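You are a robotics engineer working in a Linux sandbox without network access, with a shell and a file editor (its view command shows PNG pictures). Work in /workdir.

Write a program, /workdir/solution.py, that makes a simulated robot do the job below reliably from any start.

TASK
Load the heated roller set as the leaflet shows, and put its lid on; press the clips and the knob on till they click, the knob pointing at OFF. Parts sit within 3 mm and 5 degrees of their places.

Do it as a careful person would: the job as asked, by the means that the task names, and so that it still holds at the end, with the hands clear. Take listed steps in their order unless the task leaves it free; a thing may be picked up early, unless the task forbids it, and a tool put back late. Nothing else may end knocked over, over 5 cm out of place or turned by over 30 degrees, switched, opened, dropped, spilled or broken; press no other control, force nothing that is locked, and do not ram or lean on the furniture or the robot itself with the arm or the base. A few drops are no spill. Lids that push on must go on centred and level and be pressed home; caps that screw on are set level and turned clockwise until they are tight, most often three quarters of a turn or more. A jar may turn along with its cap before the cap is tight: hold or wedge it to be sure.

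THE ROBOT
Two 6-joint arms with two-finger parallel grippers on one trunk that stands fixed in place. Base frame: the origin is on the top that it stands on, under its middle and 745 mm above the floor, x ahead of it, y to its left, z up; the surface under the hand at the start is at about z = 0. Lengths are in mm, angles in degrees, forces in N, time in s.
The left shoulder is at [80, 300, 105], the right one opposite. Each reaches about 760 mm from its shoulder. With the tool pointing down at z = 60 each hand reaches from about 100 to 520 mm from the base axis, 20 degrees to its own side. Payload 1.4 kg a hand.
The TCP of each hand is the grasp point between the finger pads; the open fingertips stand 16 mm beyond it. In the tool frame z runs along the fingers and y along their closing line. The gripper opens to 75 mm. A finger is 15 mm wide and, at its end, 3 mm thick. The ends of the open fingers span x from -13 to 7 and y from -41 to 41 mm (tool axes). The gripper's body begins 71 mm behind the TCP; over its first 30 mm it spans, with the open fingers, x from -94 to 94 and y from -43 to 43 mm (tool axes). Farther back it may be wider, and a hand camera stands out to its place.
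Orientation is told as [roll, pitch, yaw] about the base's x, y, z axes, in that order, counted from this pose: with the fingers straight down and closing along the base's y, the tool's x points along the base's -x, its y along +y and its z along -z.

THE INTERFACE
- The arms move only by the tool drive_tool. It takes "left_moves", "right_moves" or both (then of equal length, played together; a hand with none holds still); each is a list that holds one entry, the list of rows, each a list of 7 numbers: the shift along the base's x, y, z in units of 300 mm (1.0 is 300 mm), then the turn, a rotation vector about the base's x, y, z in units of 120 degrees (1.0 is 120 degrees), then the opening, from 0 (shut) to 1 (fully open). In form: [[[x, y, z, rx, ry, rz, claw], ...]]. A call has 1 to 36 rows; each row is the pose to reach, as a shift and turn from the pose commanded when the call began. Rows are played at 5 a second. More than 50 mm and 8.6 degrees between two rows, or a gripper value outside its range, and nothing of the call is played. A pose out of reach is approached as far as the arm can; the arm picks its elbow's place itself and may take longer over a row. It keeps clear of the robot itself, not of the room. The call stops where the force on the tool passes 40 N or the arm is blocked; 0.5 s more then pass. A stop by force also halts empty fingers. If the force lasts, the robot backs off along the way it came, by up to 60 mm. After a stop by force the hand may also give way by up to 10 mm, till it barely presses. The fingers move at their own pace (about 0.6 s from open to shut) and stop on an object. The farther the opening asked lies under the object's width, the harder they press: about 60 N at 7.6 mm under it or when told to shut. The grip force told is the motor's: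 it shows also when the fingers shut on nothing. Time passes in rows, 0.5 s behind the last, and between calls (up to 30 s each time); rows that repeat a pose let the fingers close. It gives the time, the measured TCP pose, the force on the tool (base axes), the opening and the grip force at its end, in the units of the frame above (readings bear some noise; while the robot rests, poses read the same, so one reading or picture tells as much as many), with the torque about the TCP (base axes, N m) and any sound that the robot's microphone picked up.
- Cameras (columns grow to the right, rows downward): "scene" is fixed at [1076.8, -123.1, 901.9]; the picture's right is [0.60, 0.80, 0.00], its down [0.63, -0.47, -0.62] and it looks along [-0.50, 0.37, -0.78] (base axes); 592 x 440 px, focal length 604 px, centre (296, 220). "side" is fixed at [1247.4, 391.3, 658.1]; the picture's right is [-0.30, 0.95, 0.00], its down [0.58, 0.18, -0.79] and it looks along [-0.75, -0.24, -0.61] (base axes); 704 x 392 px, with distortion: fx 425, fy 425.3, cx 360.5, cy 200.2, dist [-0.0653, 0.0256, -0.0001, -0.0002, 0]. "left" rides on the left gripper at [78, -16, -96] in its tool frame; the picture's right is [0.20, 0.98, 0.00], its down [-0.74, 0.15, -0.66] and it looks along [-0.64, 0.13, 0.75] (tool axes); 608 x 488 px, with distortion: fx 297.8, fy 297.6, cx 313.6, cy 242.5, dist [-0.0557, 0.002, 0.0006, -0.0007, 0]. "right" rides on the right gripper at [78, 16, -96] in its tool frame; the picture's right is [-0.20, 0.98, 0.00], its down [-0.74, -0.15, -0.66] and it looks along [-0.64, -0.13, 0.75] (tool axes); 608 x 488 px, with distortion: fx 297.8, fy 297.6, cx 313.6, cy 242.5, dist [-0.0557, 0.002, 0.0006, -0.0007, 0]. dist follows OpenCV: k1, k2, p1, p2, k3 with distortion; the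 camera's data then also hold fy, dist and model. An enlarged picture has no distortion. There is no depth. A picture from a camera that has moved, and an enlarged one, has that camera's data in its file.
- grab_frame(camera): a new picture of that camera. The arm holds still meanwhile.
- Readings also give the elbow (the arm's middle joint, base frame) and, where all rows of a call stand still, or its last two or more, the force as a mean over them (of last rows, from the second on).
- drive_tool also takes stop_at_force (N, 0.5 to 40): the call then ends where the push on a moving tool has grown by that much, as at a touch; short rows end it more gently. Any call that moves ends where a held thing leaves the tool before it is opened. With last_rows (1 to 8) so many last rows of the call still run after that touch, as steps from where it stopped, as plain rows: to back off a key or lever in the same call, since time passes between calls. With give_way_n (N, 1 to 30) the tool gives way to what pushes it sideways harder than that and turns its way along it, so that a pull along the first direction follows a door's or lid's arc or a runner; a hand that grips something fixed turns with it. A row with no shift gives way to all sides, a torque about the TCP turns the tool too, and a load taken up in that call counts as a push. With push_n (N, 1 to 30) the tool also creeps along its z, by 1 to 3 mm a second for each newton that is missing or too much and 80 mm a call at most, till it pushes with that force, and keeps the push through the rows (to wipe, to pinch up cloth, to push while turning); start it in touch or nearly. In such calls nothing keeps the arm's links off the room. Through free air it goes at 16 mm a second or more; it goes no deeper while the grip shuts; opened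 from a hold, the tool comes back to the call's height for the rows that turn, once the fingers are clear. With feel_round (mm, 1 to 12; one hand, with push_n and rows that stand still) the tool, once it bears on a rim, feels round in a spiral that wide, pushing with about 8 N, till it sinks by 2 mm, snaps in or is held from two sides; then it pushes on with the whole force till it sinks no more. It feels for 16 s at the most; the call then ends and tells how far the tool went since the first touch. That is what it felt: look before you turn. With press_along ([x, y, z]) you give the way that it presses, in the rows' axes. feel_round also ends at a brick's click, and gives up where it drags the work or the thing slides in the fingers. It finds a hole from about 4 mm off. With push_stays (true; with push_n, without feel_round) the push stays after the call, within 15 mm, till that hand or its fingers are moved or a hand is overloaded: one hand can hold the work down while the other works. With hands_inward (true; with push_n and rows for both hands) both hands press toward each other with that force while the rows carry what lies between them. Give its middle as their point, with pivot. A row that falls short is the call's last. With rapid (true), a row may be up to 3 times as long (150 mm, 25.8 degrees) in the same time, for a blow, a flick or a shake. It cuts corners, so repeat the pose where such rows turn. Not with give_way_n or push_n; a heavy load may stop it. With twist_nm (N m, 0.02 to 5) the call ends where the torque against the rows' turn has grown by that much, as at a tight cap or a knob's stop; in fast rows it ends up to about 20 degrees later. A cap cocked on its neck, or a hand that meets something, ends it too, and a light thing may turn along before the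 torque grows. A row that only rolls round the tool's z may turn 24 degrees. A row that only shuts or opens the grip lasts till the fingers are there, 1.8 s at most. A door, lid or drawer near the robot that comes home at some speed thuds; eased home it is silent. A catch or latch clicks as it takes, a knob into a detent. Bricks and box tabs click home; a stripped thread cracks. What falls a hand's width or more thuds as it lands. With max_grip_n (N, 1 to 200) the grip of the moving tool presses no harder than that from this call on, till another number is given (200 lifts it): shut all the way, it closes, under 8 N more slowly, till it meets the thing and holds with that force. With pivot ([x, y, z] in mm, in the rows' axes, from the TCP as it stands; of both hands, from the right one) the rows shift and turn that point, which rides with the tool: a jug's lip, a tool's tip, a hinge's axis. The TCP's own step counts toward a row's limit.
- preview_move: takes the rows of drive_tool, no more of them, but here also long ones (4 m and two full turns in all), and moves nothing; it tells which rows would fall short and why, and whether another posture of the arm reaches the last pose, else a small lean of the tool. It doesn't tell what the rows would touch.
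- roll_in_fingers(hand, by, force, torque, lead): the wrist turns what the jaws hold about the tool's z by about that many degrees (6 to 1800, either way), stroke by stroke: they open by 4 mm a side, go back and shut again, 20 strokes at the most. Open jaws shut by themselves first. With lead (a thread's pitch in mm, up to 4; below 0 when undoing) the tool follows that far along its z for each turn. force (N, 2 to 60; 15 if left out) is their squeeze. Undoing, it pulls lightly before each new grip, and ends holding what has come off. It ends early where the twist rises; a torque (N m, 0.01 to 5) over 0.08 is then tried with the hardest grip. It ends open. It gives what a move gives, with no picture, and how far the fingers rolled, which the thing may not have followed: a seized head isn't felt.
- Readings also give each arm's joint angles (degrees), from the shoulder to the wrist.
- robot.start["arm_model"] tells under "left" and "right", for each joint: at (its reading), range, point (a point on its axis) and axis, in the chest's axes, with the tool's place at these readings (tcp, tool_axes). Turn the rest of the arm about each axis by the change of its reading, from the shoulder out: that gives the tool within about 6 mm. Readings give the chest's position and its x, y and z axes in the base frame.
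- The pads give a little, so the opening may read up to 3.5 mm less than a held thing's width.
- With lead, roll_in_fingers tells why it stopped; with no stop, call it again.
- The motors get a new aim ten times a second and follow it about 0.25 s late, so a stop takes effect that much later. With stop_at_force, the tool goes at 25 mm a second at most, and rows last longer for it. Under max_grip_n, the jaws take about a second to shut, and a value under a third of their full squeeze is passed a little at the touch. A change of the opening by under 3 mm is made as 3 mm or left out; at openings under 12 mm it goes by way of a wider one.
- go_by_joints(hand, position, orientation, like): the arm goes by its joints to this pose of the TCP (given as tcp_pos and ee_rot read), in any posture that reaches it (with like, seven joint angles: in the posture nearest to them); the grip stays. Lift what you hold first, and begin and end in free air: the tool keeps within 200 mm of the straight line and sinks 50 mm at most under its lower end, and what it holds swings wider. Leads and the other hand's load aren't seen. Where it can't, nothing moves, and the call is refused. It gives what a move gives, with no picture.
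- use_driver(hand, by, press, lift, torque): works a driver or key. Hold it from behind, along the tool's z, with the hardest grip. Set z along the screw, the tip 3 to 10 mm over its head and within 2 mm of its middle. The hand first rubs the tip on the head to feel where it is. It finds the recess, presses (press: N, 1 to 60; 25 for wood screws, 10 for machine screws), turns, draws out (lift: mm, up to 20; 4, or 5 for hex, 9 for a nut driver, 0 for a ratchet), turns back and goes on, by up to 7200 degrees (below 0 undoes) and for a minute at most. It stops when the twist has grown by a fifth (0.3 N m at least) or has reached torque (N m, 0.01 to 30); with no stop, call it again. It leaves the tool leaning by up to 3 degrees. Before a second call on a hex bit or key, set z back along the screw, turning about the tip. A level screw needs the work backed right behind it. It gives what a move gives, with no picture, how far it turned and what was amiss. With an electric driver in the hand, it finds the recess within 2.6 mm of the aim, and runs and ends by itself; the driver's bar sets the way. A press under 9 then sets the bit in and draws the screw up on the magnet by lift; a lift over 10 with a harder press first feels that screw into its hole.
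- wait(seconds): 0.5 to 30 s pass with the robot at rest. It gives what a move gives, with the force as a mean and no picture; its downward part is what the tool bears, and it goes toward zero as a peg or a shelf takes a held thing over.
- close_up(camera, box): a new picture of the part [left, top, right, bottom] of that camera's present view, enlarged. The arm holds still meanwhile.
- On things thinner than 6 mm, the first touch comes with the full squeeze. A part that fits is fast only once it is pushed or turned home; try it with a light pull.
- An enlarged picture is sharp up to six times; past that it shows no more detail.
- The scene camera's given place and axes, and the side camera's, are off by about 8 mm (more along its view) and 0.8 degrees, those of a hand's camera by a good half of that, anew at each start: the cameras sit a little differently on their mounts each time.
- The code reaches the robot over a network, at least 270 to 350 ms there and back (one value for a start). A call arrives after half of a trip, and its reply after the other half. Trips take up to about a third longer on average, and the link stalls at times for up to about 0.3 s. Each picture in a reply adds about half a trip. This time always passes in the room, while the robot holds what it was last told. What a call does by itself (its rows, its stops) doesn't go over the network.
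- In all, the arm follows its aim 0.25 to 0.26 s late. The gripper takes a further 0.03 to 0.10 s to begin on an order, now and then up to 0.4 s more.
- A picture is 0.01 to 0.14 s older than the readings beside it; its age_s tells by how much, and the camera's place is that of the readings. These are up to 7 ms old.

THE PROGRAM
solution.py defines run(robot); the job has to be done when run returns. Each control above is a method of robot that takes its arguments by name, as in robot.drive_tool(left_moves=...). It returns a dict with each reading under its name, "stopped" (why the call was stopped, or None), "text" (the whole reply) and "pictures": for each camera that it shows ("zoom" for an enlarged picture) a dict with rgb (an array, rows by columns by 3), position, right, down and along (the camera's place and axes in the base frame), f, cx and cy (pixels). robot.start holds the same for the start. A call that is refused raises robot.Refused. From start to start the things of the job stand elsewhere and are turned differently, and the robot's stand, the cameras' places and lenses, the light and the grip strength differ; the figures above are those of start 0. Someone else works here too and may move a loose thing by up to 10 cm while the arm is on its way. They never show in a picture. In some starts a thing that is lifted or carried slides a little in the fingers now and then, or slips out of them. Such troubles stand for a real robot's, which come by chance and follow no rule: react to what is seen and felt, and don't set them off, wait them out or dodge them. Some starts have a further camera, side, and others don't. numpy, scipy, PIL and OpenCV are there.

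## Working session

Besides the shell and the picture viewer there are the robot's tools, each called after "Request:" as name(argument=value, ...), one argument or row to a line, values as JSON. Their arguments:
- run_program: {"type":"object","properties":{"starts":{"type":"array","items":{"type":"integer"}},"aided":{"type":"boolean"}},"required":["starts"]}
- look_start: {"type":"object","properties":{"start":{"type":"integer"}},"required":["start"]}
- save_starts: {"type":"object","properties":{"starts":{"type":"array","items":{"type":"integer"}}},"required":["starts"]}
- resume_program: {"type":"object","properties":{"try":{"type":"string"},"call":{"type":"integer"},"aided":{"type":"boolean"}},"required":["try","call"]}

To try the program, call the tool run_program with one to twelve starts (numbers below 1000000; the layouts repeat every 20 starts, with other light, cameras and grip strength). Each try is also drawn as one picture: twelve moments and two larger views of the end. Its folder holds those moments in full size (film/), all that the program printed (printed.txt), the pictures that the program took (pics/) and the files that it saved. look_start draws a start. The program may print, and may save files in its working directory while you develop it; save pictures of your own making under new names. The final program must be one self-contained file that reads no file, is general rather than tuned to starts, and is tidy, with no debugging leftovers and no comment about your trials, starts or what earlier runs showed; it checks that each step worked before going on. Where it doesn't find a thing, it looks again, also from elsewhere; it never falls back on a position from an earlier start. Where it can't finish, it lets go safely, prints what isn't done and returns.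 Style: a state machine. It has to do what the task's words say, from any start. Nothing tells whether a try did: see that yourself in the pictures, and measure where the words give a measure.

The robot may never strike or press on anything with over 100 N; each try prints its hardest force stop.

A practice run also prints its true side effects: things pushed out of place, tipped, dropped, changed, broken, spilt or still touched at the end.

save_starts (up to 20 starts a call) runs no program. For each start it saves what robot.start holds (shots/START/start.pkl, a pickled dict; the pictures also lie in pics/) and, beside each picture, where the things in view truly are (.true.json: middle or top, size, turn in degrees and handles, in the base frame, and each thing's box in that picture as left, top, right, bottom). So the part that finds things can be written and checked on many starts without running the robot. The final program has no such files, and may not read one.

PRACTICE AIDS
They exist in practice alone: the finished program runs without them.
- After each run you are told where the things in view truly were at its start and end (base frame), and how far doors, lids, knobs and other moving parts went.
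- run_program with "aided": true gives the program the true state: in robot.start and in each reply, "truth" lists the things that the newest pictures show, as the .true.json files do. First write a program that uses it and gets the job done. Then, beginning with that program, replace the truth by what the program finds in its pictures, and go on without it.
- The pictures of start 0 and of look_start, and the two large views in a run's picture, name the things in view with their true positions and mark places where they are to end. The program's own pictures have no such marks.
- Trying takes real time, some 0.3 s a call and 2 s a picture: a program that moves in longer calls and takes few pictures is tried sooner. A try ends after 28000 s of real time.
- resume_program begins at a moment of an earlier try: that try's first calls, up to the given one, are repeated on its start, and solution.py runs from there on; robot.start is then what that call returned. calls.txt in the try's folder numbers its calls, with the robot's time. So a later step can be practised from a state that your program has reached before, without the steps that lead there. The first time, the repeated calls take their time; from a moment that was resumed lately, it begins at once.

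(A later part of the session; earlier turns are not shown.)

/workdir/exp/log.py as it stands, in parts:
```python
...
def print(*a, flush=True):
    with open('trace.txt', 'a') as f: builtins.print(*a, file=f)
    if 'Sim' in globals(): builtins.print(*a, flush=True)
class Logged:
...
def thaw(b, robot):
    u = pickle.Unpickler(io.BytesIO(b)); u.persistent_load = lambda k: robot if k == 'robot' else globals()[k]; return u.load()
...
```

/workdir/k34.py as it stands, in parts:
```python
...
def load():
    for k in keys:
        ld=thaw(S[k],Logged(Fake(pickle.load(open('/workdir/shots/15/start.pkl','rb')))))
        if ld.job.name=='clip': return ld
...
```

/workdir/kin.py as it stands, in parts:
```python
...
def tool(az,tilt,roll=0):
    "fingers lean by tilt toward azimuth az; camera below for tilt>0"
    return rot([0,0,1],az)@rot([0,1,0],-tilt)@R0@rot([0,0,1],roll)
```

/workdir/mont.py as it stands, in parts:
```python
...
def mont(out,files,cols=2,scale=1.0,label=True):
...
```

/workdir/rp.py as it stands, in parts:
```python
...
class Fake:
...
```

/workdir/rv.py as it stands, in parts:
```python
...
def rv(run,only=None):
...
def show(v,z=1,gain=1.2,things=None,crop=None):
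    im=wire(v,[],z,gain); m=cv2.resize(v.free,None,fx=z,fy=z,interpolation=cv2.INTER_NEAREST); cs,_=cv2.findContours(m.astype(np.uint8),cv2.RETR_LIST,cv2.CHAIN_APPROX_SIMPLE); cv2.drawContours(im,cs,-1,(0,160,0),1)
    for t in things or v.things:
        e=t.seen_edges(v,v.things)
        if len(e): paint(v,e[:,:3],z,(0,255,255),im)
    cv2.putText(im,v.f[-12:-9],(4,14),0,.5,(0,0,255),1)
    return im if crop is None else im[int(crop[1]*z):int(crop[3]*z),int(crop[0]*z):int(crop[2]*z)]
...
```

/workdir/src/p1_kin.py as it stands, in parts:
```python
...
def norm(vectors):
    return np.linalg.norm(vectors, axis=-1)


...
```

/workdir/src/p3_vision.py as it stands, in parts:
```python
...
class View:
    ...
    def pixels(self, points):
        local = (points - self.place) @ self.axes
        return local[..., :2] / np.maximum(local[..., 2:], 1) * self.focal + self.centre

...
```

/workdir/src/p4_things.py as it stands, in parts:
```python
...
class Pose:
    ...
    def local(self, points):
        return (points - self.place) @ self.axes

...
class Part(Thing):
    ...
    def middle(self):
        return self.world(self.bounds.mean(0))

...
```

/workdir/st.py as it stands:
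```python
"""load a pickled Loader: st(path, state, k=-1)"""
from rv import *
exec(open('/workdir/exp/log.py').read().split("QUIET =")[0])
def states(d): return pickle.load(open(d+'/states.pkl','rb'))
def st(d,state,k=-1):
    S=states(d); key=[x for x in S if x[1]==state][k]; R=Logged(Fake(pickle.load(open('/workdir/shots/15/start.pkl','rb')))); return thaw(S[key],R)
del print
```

```bash
cd /workdir; sed -n '/^\[98 /,/^\[124 /p' runs/034_start7/trace.txt | cut -c1-200; python3 - <<'EOF'
import pickle,numpy as np
L=pickle.load(open('runs/034_start7/log.pkl','rb'))
for i in range(97,107):
    l=L[i]; print(i,l['call'],l.get('time'),l.get('left_tcp_pos'),l.get('left_ee_rot'),l.get('left_joint angles'),l.get('left_contact_force'),l.get('left_elbow'), len(l['args']['left_moves'][0]) if l['call']=='drive_tool' else '')
EOF
ls runs/034_start7/film; cat k33.py
```

```text
[98 272s] choose
[98 272s] examine
  look #100 due seen at [578.9 292.4  94.9] lean 27 heading -36
STOPPED 102 stopped in row 17 (left hand): the force on the tool passed its limit at 40 N (the readings are from after the stop); the commanded pose is now the measured one
examine: the arm was stopped: stopped in row 17 (left hand): the force on the tool passed its limit at 40 N (the readings are from after the stop); the commanded pose is now the measured one
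[102 284s] recover
STOPPED 104 stopped in row 7 (left hand): the force on the tool passed its limit at 40 N (the readings are from after the stop); the commanded pose is now the measured one
recover: the arm was stopped: stopped in row 7 (left hand): the force on the tool passed its limit at 40 N (the readings are from after the stop); the commanded pose is now the measured one
[104 288s] recover
[106 291s] search
  look #110 due seen at [576.8 333.4 123.1] lean 41 heading -54
    fit clip [598.3 282.2   9. ] 0.45 1.00 moved [0. 0. 0.]
    fit clip [599.8 280.7   9. ] 0.45 0.97 moved [0. 0. 0.]
    fit clip [535.  199.6  20.7] 0.50 1.12 moved [0. 0. 0.]
found [('Clip', array([598., 282.,  28.]), True), ('FallenClip', array([535., 218.,  19.]), True)]
[110 299s] choose
[110 299s] examine
  look #112 due seen at [574.6 288.5  92.2] lean 26 heading -37
  look #115   at [581.1 262.8  97.4] lean 25 heading 34
examined [607.6 274.   25.7] [ 0.  1. -0.] z heading 81 truth [([672.0, 257.0, 27.0], -175.0, 0), ([616.0, 286.0, 21.0], 172.0, 90)]
[116 308s] choose
[116 308s] examine
  look #118 due seen at [522.1 223.5  96.9] lean 18 heading -60
  look #121 due seen at [527.3 204.7  91.6] lean 17 heading 43
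examined [534.  216.8  22.5] [ 0.  1. -0.] z heading -92 truth [([672.0, 257.0, 27.0], -175.0, 0), ([616.0, 286.0, 21.0], 172.0, 90)]
[122 324s] choose
[122 324s] make_room
[122 324s] approach
  look #124 due seen at [606.2 273.4  71.1] lean 30 heading -9
    fit other [655.2 244.8   9. ] 0.00 0.65 moved [0. 0. 0.]
    fit other [659.7 249.3   9. ] 0.13 1.25 moved [0. 0. 0.]
    fit clip [604.8 256.3  25.7] 0.48 1.00 moved [0. 0. 0.]
    fit clip [604.8 256.3  25.7] 0.48 1.00 moved [0. 0. 0.]
approach: the clip is not where it was
[124 331s] recover
97 drive_tool 271.7 [432.8, 26.0, 123.1] [-1.0, -18.2, 0.2] [36.8, 39.4, 0.0, 51.2, 74.1, 100.0, 35.5] [5.5, -5.0, 4.5] [210.1, 187.9, 309.0] 6
98 close_up None None None None None None 
99 drive_tool 278.2 [601.6, 299.0, 106.1] [6.1, -29.2, -38.9] [-1.4, 49.1, 0.0, 40.9, 63.2, 76.6, -35.5] [7.1, 0.1, 2.1] [279.0, 305.0, 278.1] 23
100 close_up None None None None None None 
101 close_up None None None None None None 
102 drive_tool 284.1 [602.8, 269.2, 82.8] [1.5, -28.7, 33.7] [6.4, 59.1, 0.0, 26.7, 72.4, 109.3, 36.8] [4.8, -0.3, -1.7] [305.0, 271.9, 241.0] 17
103 drive_tool 285.3 [602.8, 269.9, 86.9] [1.2, -29.1, 34.0] [6.4, 58.2, 0.0, 27.6, 71.9, 109.3, 36.8] [-3.1, 1.0, -4.1] [303.0, 273.1, 244.0] 1
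104 drive_tool 287.5 [598.9, 270.0, 150.8] [-3.7, -33.9, 36.5] [6.4, 52.4, 0.0, 25.1, 74.0, 109.3, 36.8] [-4.9, 0.3, -3.9] [288.0, 273.8, 266.2] 10
105 drive_tool 288.7 [599.1, 270.9, 140.3] [-2.7, -32.9, 36.0] [6.3, 53.3, 0.0, 25.5, 73.9, 109.3, 36.8] [10.0, -1.1, 3.0] [290.1, 275.1, 263.1] 1
106 drive_tool 290.8 [596.2, 271.5, 169.3] [-5.5, -35.4, 37.6] [6.3, 49.2, 0.0, 27.3, 72.8, 109.3, 36.8] [-9.2, 1.2, -4.8] [278.0, 275.8, 278.0] 6
00_0s.png
01_30s.png
02_64s.png
03_99s.png
04_131s.png
05_164s.png
06_205s.png
07_261s.png
08_334s.png
09_415s.png
10_489s.png
11_600s.png
from st import *
np.set_printoptions(precision=1,suppress=True,linewidth=200,sign=' ')
run,k0,st,a,b=sys.argv[1].split(':'); a=int(a); b=int(b)
L=pickle.load(open(f'runs/{run}/log.pkl','rb')); S=states('runs/'+run)
ld=thaw(S[int(k0),st],Logged(Fake(pickle.load(open('/workdir/shots/15/start.pkl','rb')))))
cal=ld.pilot.calibration; kin=ld.pilot.kin; H=ld.heater
for i in range(a,b+1):
    l=L[i]
    if 'left_joint angles' not in l: continue
    q=np.array(l['left_joint angles'])[kin.USED]; h=cal.tool(q)
    mid,rad,w=ld.pilot.shape(q[None],l['left_gripper_width'],True)
    best=[]
    for t in [ld.pilot.bench,ld.pilot.leaflet]+ld.things:
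        if t.carrier is ld.hand: continue
        d=t.distances(mid[0])-rad; best.append((round(d.min(),1),getattr(t,'name',type(t).__name__),int(d.argmin())))
    print(i,l['call'][:5],h.place,q,'F',l['left_contact_force'],l['left_moment'],'w',l['left_gripper_width'],sorted(best)[:2])
    if l.get('stopped'): print(np.array(l['args']['left_moves'][0])*[300,300,300,120,120,120,75]); print(l['text'][:400])
```

```bash
cd /workdir; cat st.py; cat > k35.py <<'EOF'
from st import *
np.set_printoptions(precision=1,suppress=True,linewidth=200,sign=' ')
for run in sys.argv[1:]:
    L=pickle.load(open(f'runs/{run}/log.pkl','rb')); S=states('runs/'+run)
    for (k,st) in S:
        if st=='push_heater':
            ld=thaw(S[k,st],Logged(Fake(pickle.load(open('/workdir/shots/15/start.pkl','rb')))))
            cal=ld.pilot.calibration; kin=ld.pilot.kin; print(run,k,'part',ld.heater.local(ld.part.middle))
            for i in range(k+1,k+18):
                l=L[i]
                if 'left_joint angles' not in l: print(i,'pic'); continue
                q=np.array(l['left_joint angles'])[kin.USED]; h=cal.tool(q)
                H=[(t['centre'][:2],t['yaw']) for t in l.get('truth',[]) if 'heater' in t['name']]
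                print(i,ld.heater.local(h.place),q,'F',l['left_contact_force'],'w',l['left_gripper_width'],H)
EOF
python3 k35.py 034_start4 034_start8 034_start9 034_start11
```

```text
"""load a pickled Loader: st(path, state, k=-1)"""
from rv import *
exec(open('/workdir/exp/log.py').read().split("QUIET =")[0])
def states(d): return pickle.load(open(d+'/states.pkl','rb'))
def st(d,state,k=-1):
    S=states(d); key=[x for x in S if x[1]==state][k]; R=Logged(Fake(pickle.load(open('/workdir/shots/15/start.pkl','rb')))); return thaw(S[key],R)
del print
034_start4 122 part [ 121.   115.9   22. ]
123 [  14.7   54.6  136.9] [ -0.6  45.7  50.2  65.7  25.2 -73. ] F [7.5, 1.0, 1.7] w 35.9 [([553.0, 117.0], -178.0)]
124 pic
125 [ 12.7  53.3  84.1] [ -0.4  45.8  61.8  55.3  25.3 -73.3] F [2.6, -0.1, -0.4] w 35.9 [([553.0, 117.0], -178.0)]
126 [ 12.6  53.3  83.6] [ -0.4  45.8  61.9  55.2  25.3 -73.2] F [8.7, 2.8, 2.7] w 9.6 [([553.0, 117.0], -178.0)]
127 [ 11.   47.1  84.2] [  0.4  44.5  64.1  52.2  25.8 -70.6] F [-11.2, 6.9, -2.4] w 9.6 [([553.0, 117.0], -178.0)]
128 [ 14.3  38.9  84.2] [  1.3  45.6  62.3  52.   25.8 -69.5] F [8.9, 10.5, 1.2] w 9.6 [([556.0, 110.0], -179.0)]
129 [ 15.3  31.3  84.3] [  2.4  44.   65.1  47.5  27.  -67.3] F [-6.5, 7.5, -3.2] w 9.6 [([556.0, 104.0], 180.0)]
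130 [ 16.3  17.1  84.3] [  3.8  44.4  65.1  45.2  26.3 -66. ] F [-2.1, 5.6, -3.2] w 9.6 [([556.0, 90.0], 178.0)]
131 [ 17.5  21.3  83.4] [  3.4  44.4  65.1  45.4  26.7 -66.1] F [11.1, 4.2, 3.5] w 9.6 [([556.0, 90.0], 178.0)]
132 [ 17.4  21.3  82.9] [  3.4  44.4  65.2  45.3  26.7 -66.1] F [3.7, 0.8, 0.7] w 35.5 [([556.0, 90.0], 178.0)]
133 [  18.1   24.5  178.2] [  3.   50.9  31.2  74.1  26.7 -66.5] F [9.9, 2.0, 2.2] w 35.5 [([556.0, 90.0], 178.0)]
134 [-59.3 -13.2 170.4] [ 24.5  34.7  48.4  68.6  89.6   3. ] F [0.4, 0.3, -1.7] w 35.5 [([556.0, 90.0], 178.0)]
135 pic
136 [  62.9  156.9  113.5] [ -2.   51.6  34.3  65.1  66.3 -36.4] F [-1.5, 1.4, -1.4] w 35.5 [([556.0, 90.0], 178.0)]
137 pic
138 pic
139 [  94.9  100.9   91.5] [   9.6   60.7   23.1   61.1  102.1   21. ] F [8.2, -1.5, 1.5] w 35.5 [([556.0, 90.0], 178.0)]
034_start8 186 part [ 122.7  108.7   27. ]
187 [  12.6   52.2  136.7] [ -4.   47.1  48.3  71.3  26.3 -80.2] F [7.2, 2.5, 2.5] w 36.4 [([555.0, 156.0], -175.0)]
188 pic
189 [ 13.9  53.7  83.9] [ -4.   46.9  60.3  59.8  27.  -80.2] F [1.3, 0.4, -0.4] w 36.4 [([555.0, 156.0], -175.0)]
190 [ 12.2  53.1  84.3] [ -4.   46.9  60.3  60.3  26.7 -80.2] F [-4.3, -1.2, -2.1] w 36.4 [([555.0, 156.0], -175.0)]
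191 [ 11.9  53.1  84.3] [ -4.   46.9  60.3  60.4  26.7 -80.2] F [-3.8, -1.6, -0.3] w 19.9 [([555.0, 156.0], -175.0)]
192 [ 10.8  47.7  85.3] [ -3.3  46.7  60.3  59.8  27.1 -78.2] F [-0.4, 11.0, 0.0] w 19.9 [([555.0, 156.0], -175.0)]
193 [ 14.5  27.9  87. ] [ -1.1  46.   61.8  54.7  26.9 -76. ] F [12.6, 9.4, 2.6] w 19.9 [([558.0, 136.0], -179.0)]
194 [ 15.3  27.7  86.9] [ -0.9  44.9  63.6  51.8  27.9 -72.6] F [-3.4, 6.1, -0.1] w 19.9 [([558.0, 136.0], -179.0)]
195 [ 14.8  26.6  86.3] [ -0.8  44.9  63.8  51.5  27.8 -72.1] F [-5.5, 7.7, -0.2] w 19.9 [([558.0, 136.0], -179.0)]
196 [ 14.8  25.6  87. ] [ -0.7  44.8  63.9  51.4  27.7 -72.6] F [-5.6, 9.2, -0.7] w 19.9 [([558.0, 136.0], -179.0)]
197 [ 15.2  25.5  87.1] [ -0.7  44.8  63.9  51.2  27.7 -72.3] F [1.8, 11.7, 0.0] w 19.9 [([558.0, 135.0], -179.0)]
198 [ 15.3  24.5  87. ] [ -0.6  44.8  64.   51.   27.6 -72.5] F [-1.3, 11.0, 0.4] w 19.9 [([558.0, 135.0], -179.0)]
199 [ 10.2   3.1  87.8] [  1.8  44.8  64.1  50.   27.3 -72.1] F [6.2, 8.6, 0.4] w 19.9 [([552.0, 112.0], 177.0)]
200 [ 10.9   6.5  87.6] [  1.5  44.8  63.9  50.5  27.7 -72.4] F [5.1, 1.5, 1.4] w 19.9 [([552.0, 112.0], 177.0)]
201 [ 10.8   6.3  87.8] [  1.5  44.8  63.9  50.5  27.6 -72.4] F [-2.7, 0.1, -1.4] w 36.1 [([552.0, 112.0], 177.0)]
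202 [  14.     6.8  189.2] [  1.4  52.6  26.2  79.7  27.7 -72.7] F [3.3, -0.5, 0.9] w 36.1 [([552.0, 112.0], 177.0)]
203 [-63.  -30.6 176.6] [23.1 33.4 50.  68.8 90.9 -1.6] F [3.1, -2.0, 2.6] w 36.1 [([552.0, 112.0], 177.0)]
034_start9 135 part [   2.8  118.6   25.4]
136 [  14.4   51.5  134.5] [ -3.   41.   59.5  60.1  28.6 -75.1] F [-10.7, -1.8, -4.0] w 36.0 [([548.0, 154.0], -178.0)]
137 pic
138 [ 12.8  51.8  82. ] [ -2.9  41.9  69.5  50.   29.2 -74.2] F [-1.4, -0.9, -0.7] w 36.0 [([548.0, 154.0], -178.0)]
139 [ 10.8  51.3  81.2] [ -2.8  41.9  69.5  50.6  29.4 -74.1] F [-2.5, -1.1, -1.4] w 36.0 [([548.0, 154.0], -178.0)]
140 [ 11.8  51.5  81.1] [ -2.8  41.9  69.5  50.3  29.5 -74.2] F [3.4, 0.4, -1.0] w 20.1 [([548.0, 154.0], -178.0)]
141 [ 11.4  45.5  82.1] [ -2.1  41.1  70.9  47.8  29.6 -71.6] F [-7.2, 7.7, -1.7] w 20.1 [([548.0, 154.0], -178.0)]
142 [ 13.1  23.6  83.1] [  0.5  40.7  71.8  44.1  29.9 -70.4] F [-1.2, 4.8, -2.0] w 20.1 [([548.0, 132.0], 178.0)]
143 [ 13.4  23.5  83. ] [  0.6  40.2  72.7  42.3  30.5 -67.3] F [1.9, 7.0, 1.0] w 20.1 [([548.0, 132.0], 178.0)]
144 [ 13.6  26.5  82.7] [  0.3  40.2  72.6  42.7  30.7 -67.5] F [2.4, 1.5, -0.2] w 20.1 [([548.0, 132.0], 178.0)]
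145 [ 13.5  25.6  82.7] [  0.4  40.2  72.6  42.7  30.7 -67.6] F [-1.8, 0.4, -1.8] w 36.1 [([548.0, 132.0], 178.0)]
146 [  14.7   27.2  177.6] [  0.2  42.3  47.2  66.5  30.7 -67.7] F [5.2, 1.0, 2.3] w 36.1 [([548.0, 132.0], 178.0)]
147 [-62.2 -13.2 176. ] [22.  27.5 59.3 64.3 92.  -2.8] F [-3.1, 1.2, -2.2] w 36.1 [([548.0, 132.0], 178.0)]
148 pic
149 [   0.9  119.8   79.7] [  4.4  43.7  53.4  64.2  94.3   3.8] F [-6.5, 0.8, -3.3] w 40.0 [([548.0, 132.0], 178.0)]
150 pic
151 [ -0.4 118.3  38.1] [  4.8  43.2  63.7  54.6  94.6   2.8] F [3.8, -0.2, 0.4] w 40.0 [([548.0, 132.0], 178.0)]
152 pic
034_start11 143 part [   6.7  114.8   27.3]
144 [   9.8   52.8  127.8] [ -4.9  46.5  51.8  65.5  26.8 -70.8] F [-5.9, -2.0, -3.3] w 36.1 [([564.0, 162.0], -170.0)]
145 pic
146 [ 13.9  52.6  80.9] [ -4.8  47.1  61.2  55.   27.4 -70.8] F [-0.8, -0.1, -0.8] w 36.1 [([564.0, 162.0], -170.0)]
147 [  7.7  53.5  78.5] [ -4.7  47.   61.3  57.   28.  -71.1] F [4.5, 2.0, 0.7] w 36.1 [([564.0, 162.0], -170.0)]
148 [ 14.4  53.8  87.2] [ -4.8  46.2  61.2  55.2  28.  -71.1] F [-3.4, -2.3, -1.1] w 36.1 [([564.0, 162.0], -170.0)]
149 [ 11.9  53.6  87.1] [ -4.8  46.2  61.2  55.9  27.8 -71. ] F [-2.9, -0.8, 0.1] w 19.8 [([564.0, 162.0], -170.0)]
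150 [ 10.9  48.2  88.3] [ -4.1  45.8  61.6  54.8  28.3 -69. ] F [-3.0, 8.1, -0.8] w 19.8 [([564.0, 162.0], -170.0)]
151 [ 10.5  47.1  88.6] [ -4.   45.7  61.8  54.5  28.2 -68.7] F [-2.1, 13.0, 0.8] w 19.8 [([565.0, 162.0], -170.0)]
152 [  9.6  18.   90.4] [ -0.8  45.8  61.9  51.   28.2 -67.7] F [-1.9, 4.6, -3.0] w 19.8 [([566.0, 132.0], -175.0)]
153 [ 11.1  20.4  89.7] [ -1.   45.8  61.9  50.9  28.6 -67.6] F [-3.9, -0.2, -2.4] w 19.8 [([566.0, 132.0], -175.0)]
154 [ 11.4  21.3  90.6] [ -1.1  45.7  61.9  50.9  28.6 -67.6] F [-0.5, 0.1, -0.2] w 35.9 [([566.0, 132.0], -175.0)]
155 [  11.3   21.5  180.5] [ -1.1  51.3  31.   76.2  28.6 -67.5] F [4.4, 1.0, 1.1] w 35.9 [([566.0, 132.0], -175.0)]
156 [-63.7  -7.4 176.4] [18.8 37.7 43.3 75.2 88.1 -5.5] F [-6.3, 2.2, -4.6] w 35.9 [([566.0, 132.0], -175.0)]
157 pic
158 [ -1.  120.1  70.2] [  2.5  45.8  52.6  65.8  91.8   4. ] F [0.7, 0.9, -1.9] w 39.8 [([566.0, 132.0], -175.0)]
159 pic
160 [   6.9  115.6   39. ] [  3.   46.1  59.4  57.1  92.2   3.2] F [-6.2, -0.3, -2.5] w 39.8 [([566.0, 132.0], -175.0)]
```

```bash
cd /workdir; sed -n '/^\[97 /,/^\[180 /p' runs/034_start10/trace.txt | cut -c1-170 | head -120; echo; sed -n '/^\[196 /,/^\[250 /p' runs/034_start11/trace.txt | cut -c1-170 | tail -42
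```

```text
[97 211s] verify
  look #98 due seen at [514.  168.4 157.1] lean 25 heading -18
    fit small roller [510.8 169.7  52.3] 0.86 0.58 moved [-2.3  0.9  1.1]
seated small roller True [-2.3  0.9  1.1] [ 0.4 -0.1  0. ]
  look #100 due seen at [567.3 167.7 133. ] lean 60 heading -80
    settled 1.5
SOUND 105 thud
SOUND 106 thud
  look #110 due  at [491.8 174.  173.6] lean 26 heading -21
provoke: the heater is not where it was
[110 239s] find_heater
[112 243s] recover
[114 248s] search
  look #116 due seen at [439.6 294.3 138.4] lean 22 heading -34
    fit clip [552.6 262.1   9. ] 0.39 0.52 moved [0. 0. 0.]
found [('Clip', array([494., 259.,  24.]), False), ('Clip', array([675., 261.,  26.]), False), ('Clip', array([553., 262.,  28.]), False), ('Clip', array([612., 262.,  25
[116 251s] choose
[116 251s] approach
  look #118  seen at [634.5 357.   78.6] lean 36 heading -2
    fit clip [636.1 356.6   9. ] 0.35 1.20 moved [0. 0. 0.]
    fit clip [640.6 352.1   9. ] 0.50 1.25 moved [0. 0. 0.]
approach: things are not where they were
[118 255s] recover
[120 260s] search
  look #122 due seen at [575.3 333.3 116.9] lean 40 heading -55
    fit clip [552.6 262.1   9. ] 0.28 0.90 moved [0. 0. 0.]
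    fit clip [552.6 260.6   9. ] 0.38 1.15 moved [0. 0. 0.]
found [('Clip', array([492., 260.,  27.]), False), ('Clip', array([675., 261.,  26.]), False), ('Clip', array([612., 262.,  25.]), False)]
[122 264s] choose
[122 264s] approach
  look #124 due seen at [494.8 264.6  80.5] lean 20 heading -95
  look #126  seen at [496.3 265.8  43. ] lean 20 heading -93
    fit clip [492.6 260.4   8.7] 0.58 1.42 moved [ 0.1 -0.6 -0.3]
    fit clip [494.1 264.    9. ] 0.50 2.02 moved [0. 0. 0.]
    settled 2.0
[129 279s] grasp
[131 283s] carry
[131 283s] set_down
    settled 1.0
  look #138   at [292.7  -1.8 150. ] lean 8 heading -69
[138 302s] choose
[138 302s] approach
  look #140   at [321.2 -16.3  81.7] lean 24 heading -139
  look #142   at [323.  -14.6  43.1] lean 24 heading -137
    settled 0.9
[143 314s] grasp
[145 317s] carry
  look #148 due seen at [455.7  55.1 127.6] lean 24 heading 16
    fit clip [461.5  57.2  92.9] 1.00 0.63 moved [ 3.1  1.  -0.9]
[149 328s] align
  look #151 due seen at [468.3  58.3 113.6] lean 22 heading 17
    fit clip [473.2  60.2  78.9] 1.00 0.63 moved [ 0.1 -0.   0. ]
    settled 1.0
[157 342s] insert
    settled 1.3
inserted release [ 1.9 -0.2  7.3]
[159 346s] release
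[161 350s] press
  look #163 due seen at [502.9  41.7 111.3] lean 19 heading -2
    fit clip [474.3  63.   47.7] 0.85 0.55 moved [ 0.5  3.1 -3.5]
seated clip True [ 1.3  2.8 -3.5] [ 1.5  2.3 -2.5]
    settled 19.3
press: a finger landed on the clip
[168 362s] recover
[170 366s] verify
  look #171 due seen at [479.9  59.3 151.4] lean 25 heading -4
    fit clip [474.4  60.1  48.8] 0.92 0.80 moved [ 0.7  0.3 -2.4]
seated clip True [ 0.8  0.1 -2.4] [-0.5 -0.3 -1.2]
[171 366s] press
  look #173 due seen at [510.9  37.6 132.9] lean 23 heading -6
    fit clip [473.9  64.1  46.9] 0.76 0.57 moved [ 0.6  4.1 -4.3]
seated clip True [ 1.7  3.7 -4.3] [ 2.7  1.9 -2.2]
    settled 18.5
press: a finger landed on the clip
[178 379s] recover
[180 383s] verify

examined [684.3 290.6  26.3] [-0. -0.  1.] z heading -127 truth [([674.0, 291.0, 27.0], -166.0, 0), ([614.0, 291.0, 27.0], -166.0, 0)]
[202 413s] choose
[202 413s] approach
  look #204  seen at [680.  291.3  87.7] lean 49 heading 4
  look #206   at [679.7 292.5  36.7] lean 48 heading 5
    fit clip [683.9 291.9   9. ] 0.46 1.23 moved [0. 0. 0.]
    settled 1.3
[208 427s] grasp
[210 431s] carry
  look #212 due seen at [401.4 112.8 128.3] lean 48 heading 6
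    fit clip [399.4 114.3  93.5] 0.87 0.92 moved [-2.7  1.1  0.7]
[213 437s] align
  look #215  seen at [458.8 117.5 110.2] lean 48 heading 6
    fit clip [457.1 118.3  75.5] 0.85 0.92 moved [ 0.1 -0.1 -0. ]
    settled 0.2
[219 448s] insert
    settled 0.9
inserted release [ 0.  -0.3  8. ]
[221 452s] release
[223 456s] press
  look #225 due seen at [452.3 116.6 113.1] lean 12 heading 7
    fit clip [459.4 117.9  49.6] 0.96 0.80 moved [ 1.1  0.4 -1.6]
seated clip True [ 1.1  0.3 -1.6] [ 0.1 -0.7 -1.4]
    settled 0.6
press: a finger landed on the clip
[230 468s] recover
[232 472s] verify
  look #233 due seen at [454.2 117.  158.5] lean 18 heading -3
    fit clip [457.8 117.7  50.3] 0.75 0.92 moved [-0.6 -0.1 -0.9]
seated clip True [-0.6 -0.  -0.9] [-1.1  0.1 -0.7]
[233 472s] press
  look #235 due seen at [453.  120.  112.8] lean 13 heading 7
    fit clip [458.1 117.7  50.7] 0.96 0.85 moved [-0.2  0.3 -0.5]
seated clip True [-0.1  0.3 -0.5] [ 0.1 -1.   0.5]
    settled 1.3
SOUND 244 snap
pushed [-0.6 -0.7  1.4] [0.9 1.6 3.6] True
[245 493s] release
[247 497s] verify
  look #248 due seen at [453.7 117.6 117.3] lean 13 heading 6
    fit clip [458.6 117.8  48.7] 0.93 0.77 moved [ 0.4  0.4 -2.5]
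seated clip True [ 0.5  0.4 -2.5] [-0.1 -0.6  0.4]
```

View /workdir/runs/034_start10/film.png

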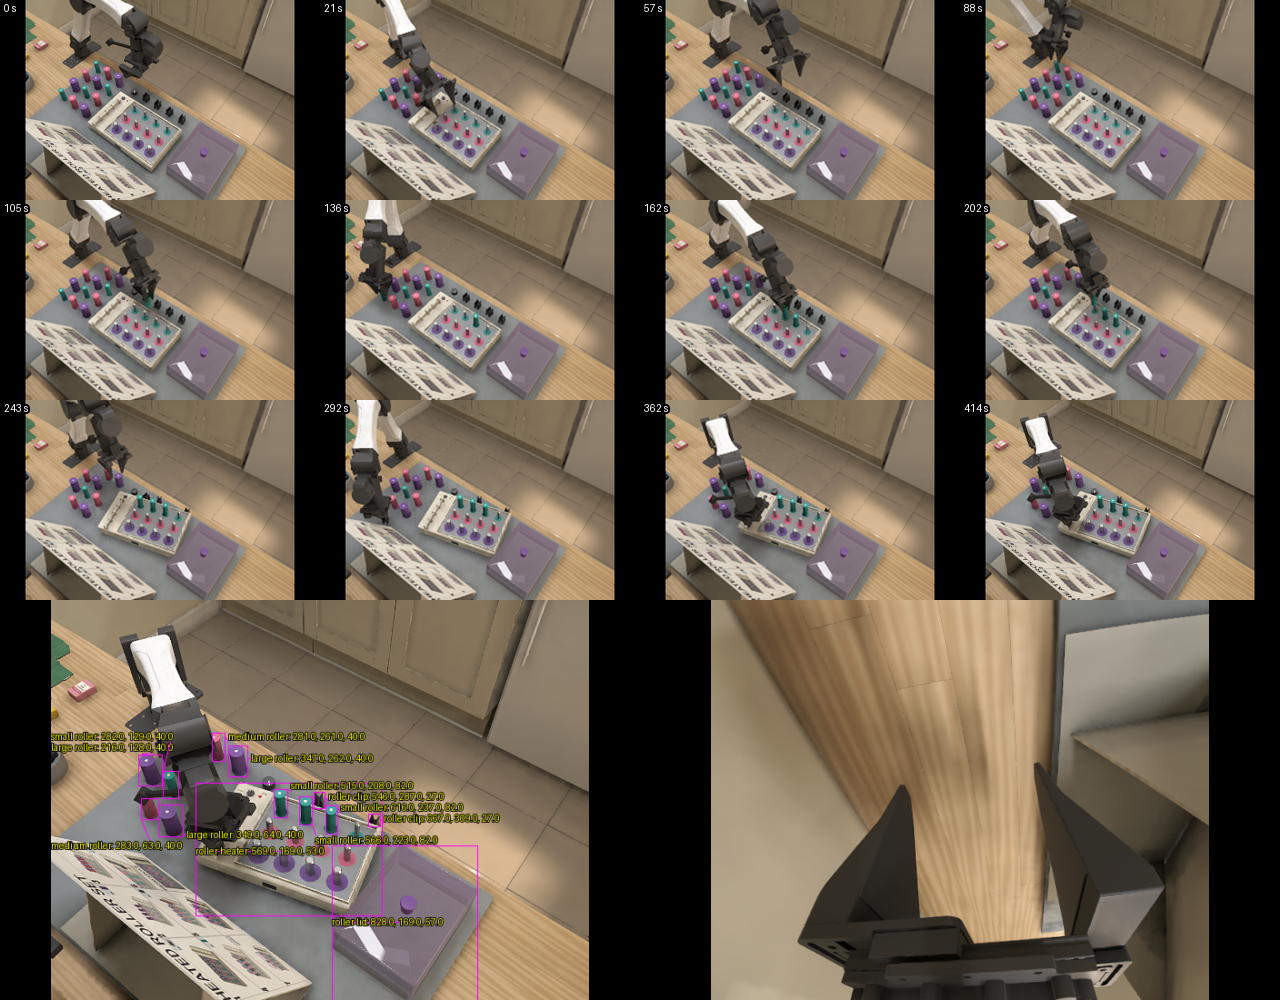

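```bash
cd /workdir; cat rv.py; for x in "0 176 178" "1 112 114" "4 141 145" "7 175 177" "7 189 191" "0 98 104"; do set -- $x; echo "== $x"; sed -n "/^\[$2 .*\(approach\|examine\)/,/^\[$3 .*recover/p" runs/034_start$1/trace.txt | cut -c1-150; done
```

```text
"""rebuild the views of a logged run: rv(run) -> {call: View (with .things, .truth)}"""
from ms import *
def rv(run,only=None):
    Lg=pickle.load(open(f'/workdir/runs/{run}/log.pkl','rb')); st=dict(Lg[0]); f0=f'/workdir/runs/{run}/pics/000_left.png'
    st['pictures']={'left':pic(f0 if os.path.exists(f0) else '/workdir/shots/15/pics/000_left.png')}
    fs=sorted(glob.glob(f'/workdir/runs/{run}/pics/*zoom.png')); calls=[(i,l) for i,l in enumerate(Lg) if l['call']=='close_up']; out={}; kin=Kinematics(st)
    for f,(i,l) in zip(fs,calls):
        if 'x' not in l or (only is not None and i not in only): continue
        v=View(pic(f),l['q'],l['load'],l['width']); H=Heater(); C=Calibration(kin,st,H); C.x=l['x'].copy(); C.cov=l['cov'].astype(float); C.place_view(v); hand=Hand(); hand.move_to(v.tool); v.mask(hand.outlines(v.width))
        v.f=f; v.C=C; v.H=H; v.hand=hand; v.things=[]; v.truth=l.get('truth')
        for n,c,p,a,car in l['things']:
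            if n=='Heater': v.things.append(H); continue
            t=globals()[n](c) if 'Roller' in n else globals()[n](); t.move_to(Pose(p,a)); t.car=car; v.things.append(t); t.attach({'Heater':H,'Hand':hand}.get(car))
        out[i]=v
    return out
def show(v,z=1,gain=1.2,things=None,crop=None):
    im=wire(v,[],z,gain); m=cv2.resize(v.free,None,fx=z,fy=z,interpolation=cv2.INTER_NEAREST); cs,_=cv2.findContours(m.astype(np.uint8),cv2.RETR_LIST,cv2.CHAIN_APPROX_SIMPLE); cv2.drawContours(im,cs,-1,(0,160,0),1)
    for t in things or v.things:
        e=t.seen_edges(v,v.things)
        if len(e): paint(v,e[:,:3],z,(0,255,255),im)
    cv2.putText(im,v.f[-12:-9],(4,14),0,.5,(0,0,255),1)
    return im if crop is None else im[int(crop[1]*z):int(crop[3]*z),int(crop[0]*z):int(crop[2]*z)]
def zoomv(run,k):
    """the zoom picture at call k, placed like the look just before it"""
    Lg=pickle.load(open(f'/workdir/runs/{run}/log.pkl','rb')); j=max(i for i in range(k) if 'x' in Lg[i]); v=rv(run,[j])[j]
    fs=sorted(glob.glob(f'/workdir/runs/{run}/pics/*zoom.png')); calls=[i for i,l in enumerate(Lg) if l['call']=='close_up']
    f=fs[calls.index(k)]; w=View(pic(f),v.q,v.load,v.width); v.C.place_view(w); w.mask(v.hand.outlines(v.width)); w.f=f; w.C=v.C; w.H=v.H; w.hand=v.hand; w.things=v.things; return w
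def passes(v,part,z=1,gain=1.3,crop=None):
    im=wire(v,[],z,gain); e=part.world_edges(v); e=e[part.stands_out(e,v,v.things)]
    if len(e):
        paint(v,e[:,:3],z,(0,0,255),im); s=Sighting(v,part,e,2.5); m,g,w=s.misses(part.middle); ok=abs(m)<.7+.4*norm(g[:,:3]); P=part.world(s.points)
        for sel,c in ((ok,(0,255,0)),(~ok,(0,255,255))): paint(v,P[sel],z,c,im)
    return im if crop is None else im[int(crop[1]*z):int(crop[3]*z),int(crop[0]*z):int(crop[2]*z)]
if __name__=='__main__':
    ims=[]
    for a in sys.argv[3:]:
        run,ks=a.split(':'); ks=[int(k) for k in ks.split(',')]; V=rv(run,ks); ims+=[show(V[k],crop=(0,0,608,int(sys.argv[2]))) for k in ks]
    mont('/workdir/v/a.png',ims,int(sys.argv[1]))
== 0 176 178
[176 531s] approach
  look #178   at [261.7 -14.9  70.9] lean 43 heading 1
    fit clip [294.3 -15.2  20.2] 0.50 1.35 moved [0. 0. 0.]
    fit clip [294.3 -15.2  20.2] 0.50 1.35 moved [0. 0. 0.]
approach: the clip is not where it was
[178 542s] recover
== 1 112 114
[112 306s] approach
  look #114 due seen at [550.1 313.1  71.1] lean 40 heading -73
    fit other [617.9 281.5   9. ] 0.40 1.35 moved [0. 0. 0.]
    fit clip [552.7 294.9  21.9] 0.18 1.82 moved [0. 0. 0.]
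approach: things are not where they were
[114 315s] recover
== 4 141 145
[141 368s] approach
  look #143  seen at [668.4 245.3  74.4] lean 41 heading -3
    fit other [601.8 268.7   9. ] 0.00 0.67 moved [0. 0. 0.]
    fit other [606.3 270.2   9. ] 0.20 0.82 moved [0. 0. 0.]
  look #145   at [661.  241.1  28.5] lean 40 heading -2
    fit other [601.8 268.7   9. ] 0.00 0.93 moved [0. 0. 0.]
    fit other [604.8 264.2   9. ] 0.11 1.08 moved [0. 0. 0.]
approach: things are not where they were
[145 379s] recover
== 7 175 177
[175 436s] approach
  look #177   at [595.4 279.3  60.1] lean 20 heading 64
    fit clip [594.6 257.8  21.5] 0.31 1.85 moved [0. 0. 0.]
approach: things are not where they were
[177 446s] recover
== 7 189 191
[189 476s] approach
  look #191   at [595.1 278.9  55.7] lean 21 heading 66
    fit clip [595.1 257.3  20.4] 0.38 2.13 moved [0. 0. 0.]
    fit clip [595.1 257.3  20.4] 0.38 2.13 moved [0. 0. 0.]
approach: the clip is not where it was
[191 487s] recover
== 0 98 104
[98 278s] examine
  look #100 due seen at [500.4 261.2 103.5] lean 10 heading -53
  look #103 due seen at [512.7 256.2 102.9] lean 10 heading 31
examine: the clip is not to be made out
[104 288s] recover
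```

```bash
cd /workdir; sed -i "s/t=globals()\[n\](c) if 'Roller' in n else globals()\[n\]()/t=globals()[n](c) if 'Roller' in n else FallenClip(Pose()) if n=='FallenClip' else globals()[n]()/" rv.py; cat > k36.py <<'EOF'
from rv import *
ims=[]
for a in sys.argv[1:]:
    n,k=map(int,a.split(':')); v=rv(f'034_start{n}',[k])[k]; cl=[t for t in v.things if isinstance(t,Clip) and t.carrier is None]
    t=min(cl,key=lambda t:norm(t.middle-v.hand.place)); u=v.pixels(t.middle[None])[0]
    im=show(v,2,1.6,cl); x,y=np.int32(np.clip(u*2,[210,180],[608*2-210,486*2-180])); im=im[y-180:y+180,x-210:x+210].copy(); cv2.putText(im,a,(4,14),0,.5,(0,0,255),1); ims.append(im)
mont('/tmp/a.png',ims,3)
EOF
python3 k36.py 0:178 1:114 4:143 7:177 7:191 7:124 0:100 0:103 7:112
```

```text
(no output)
```

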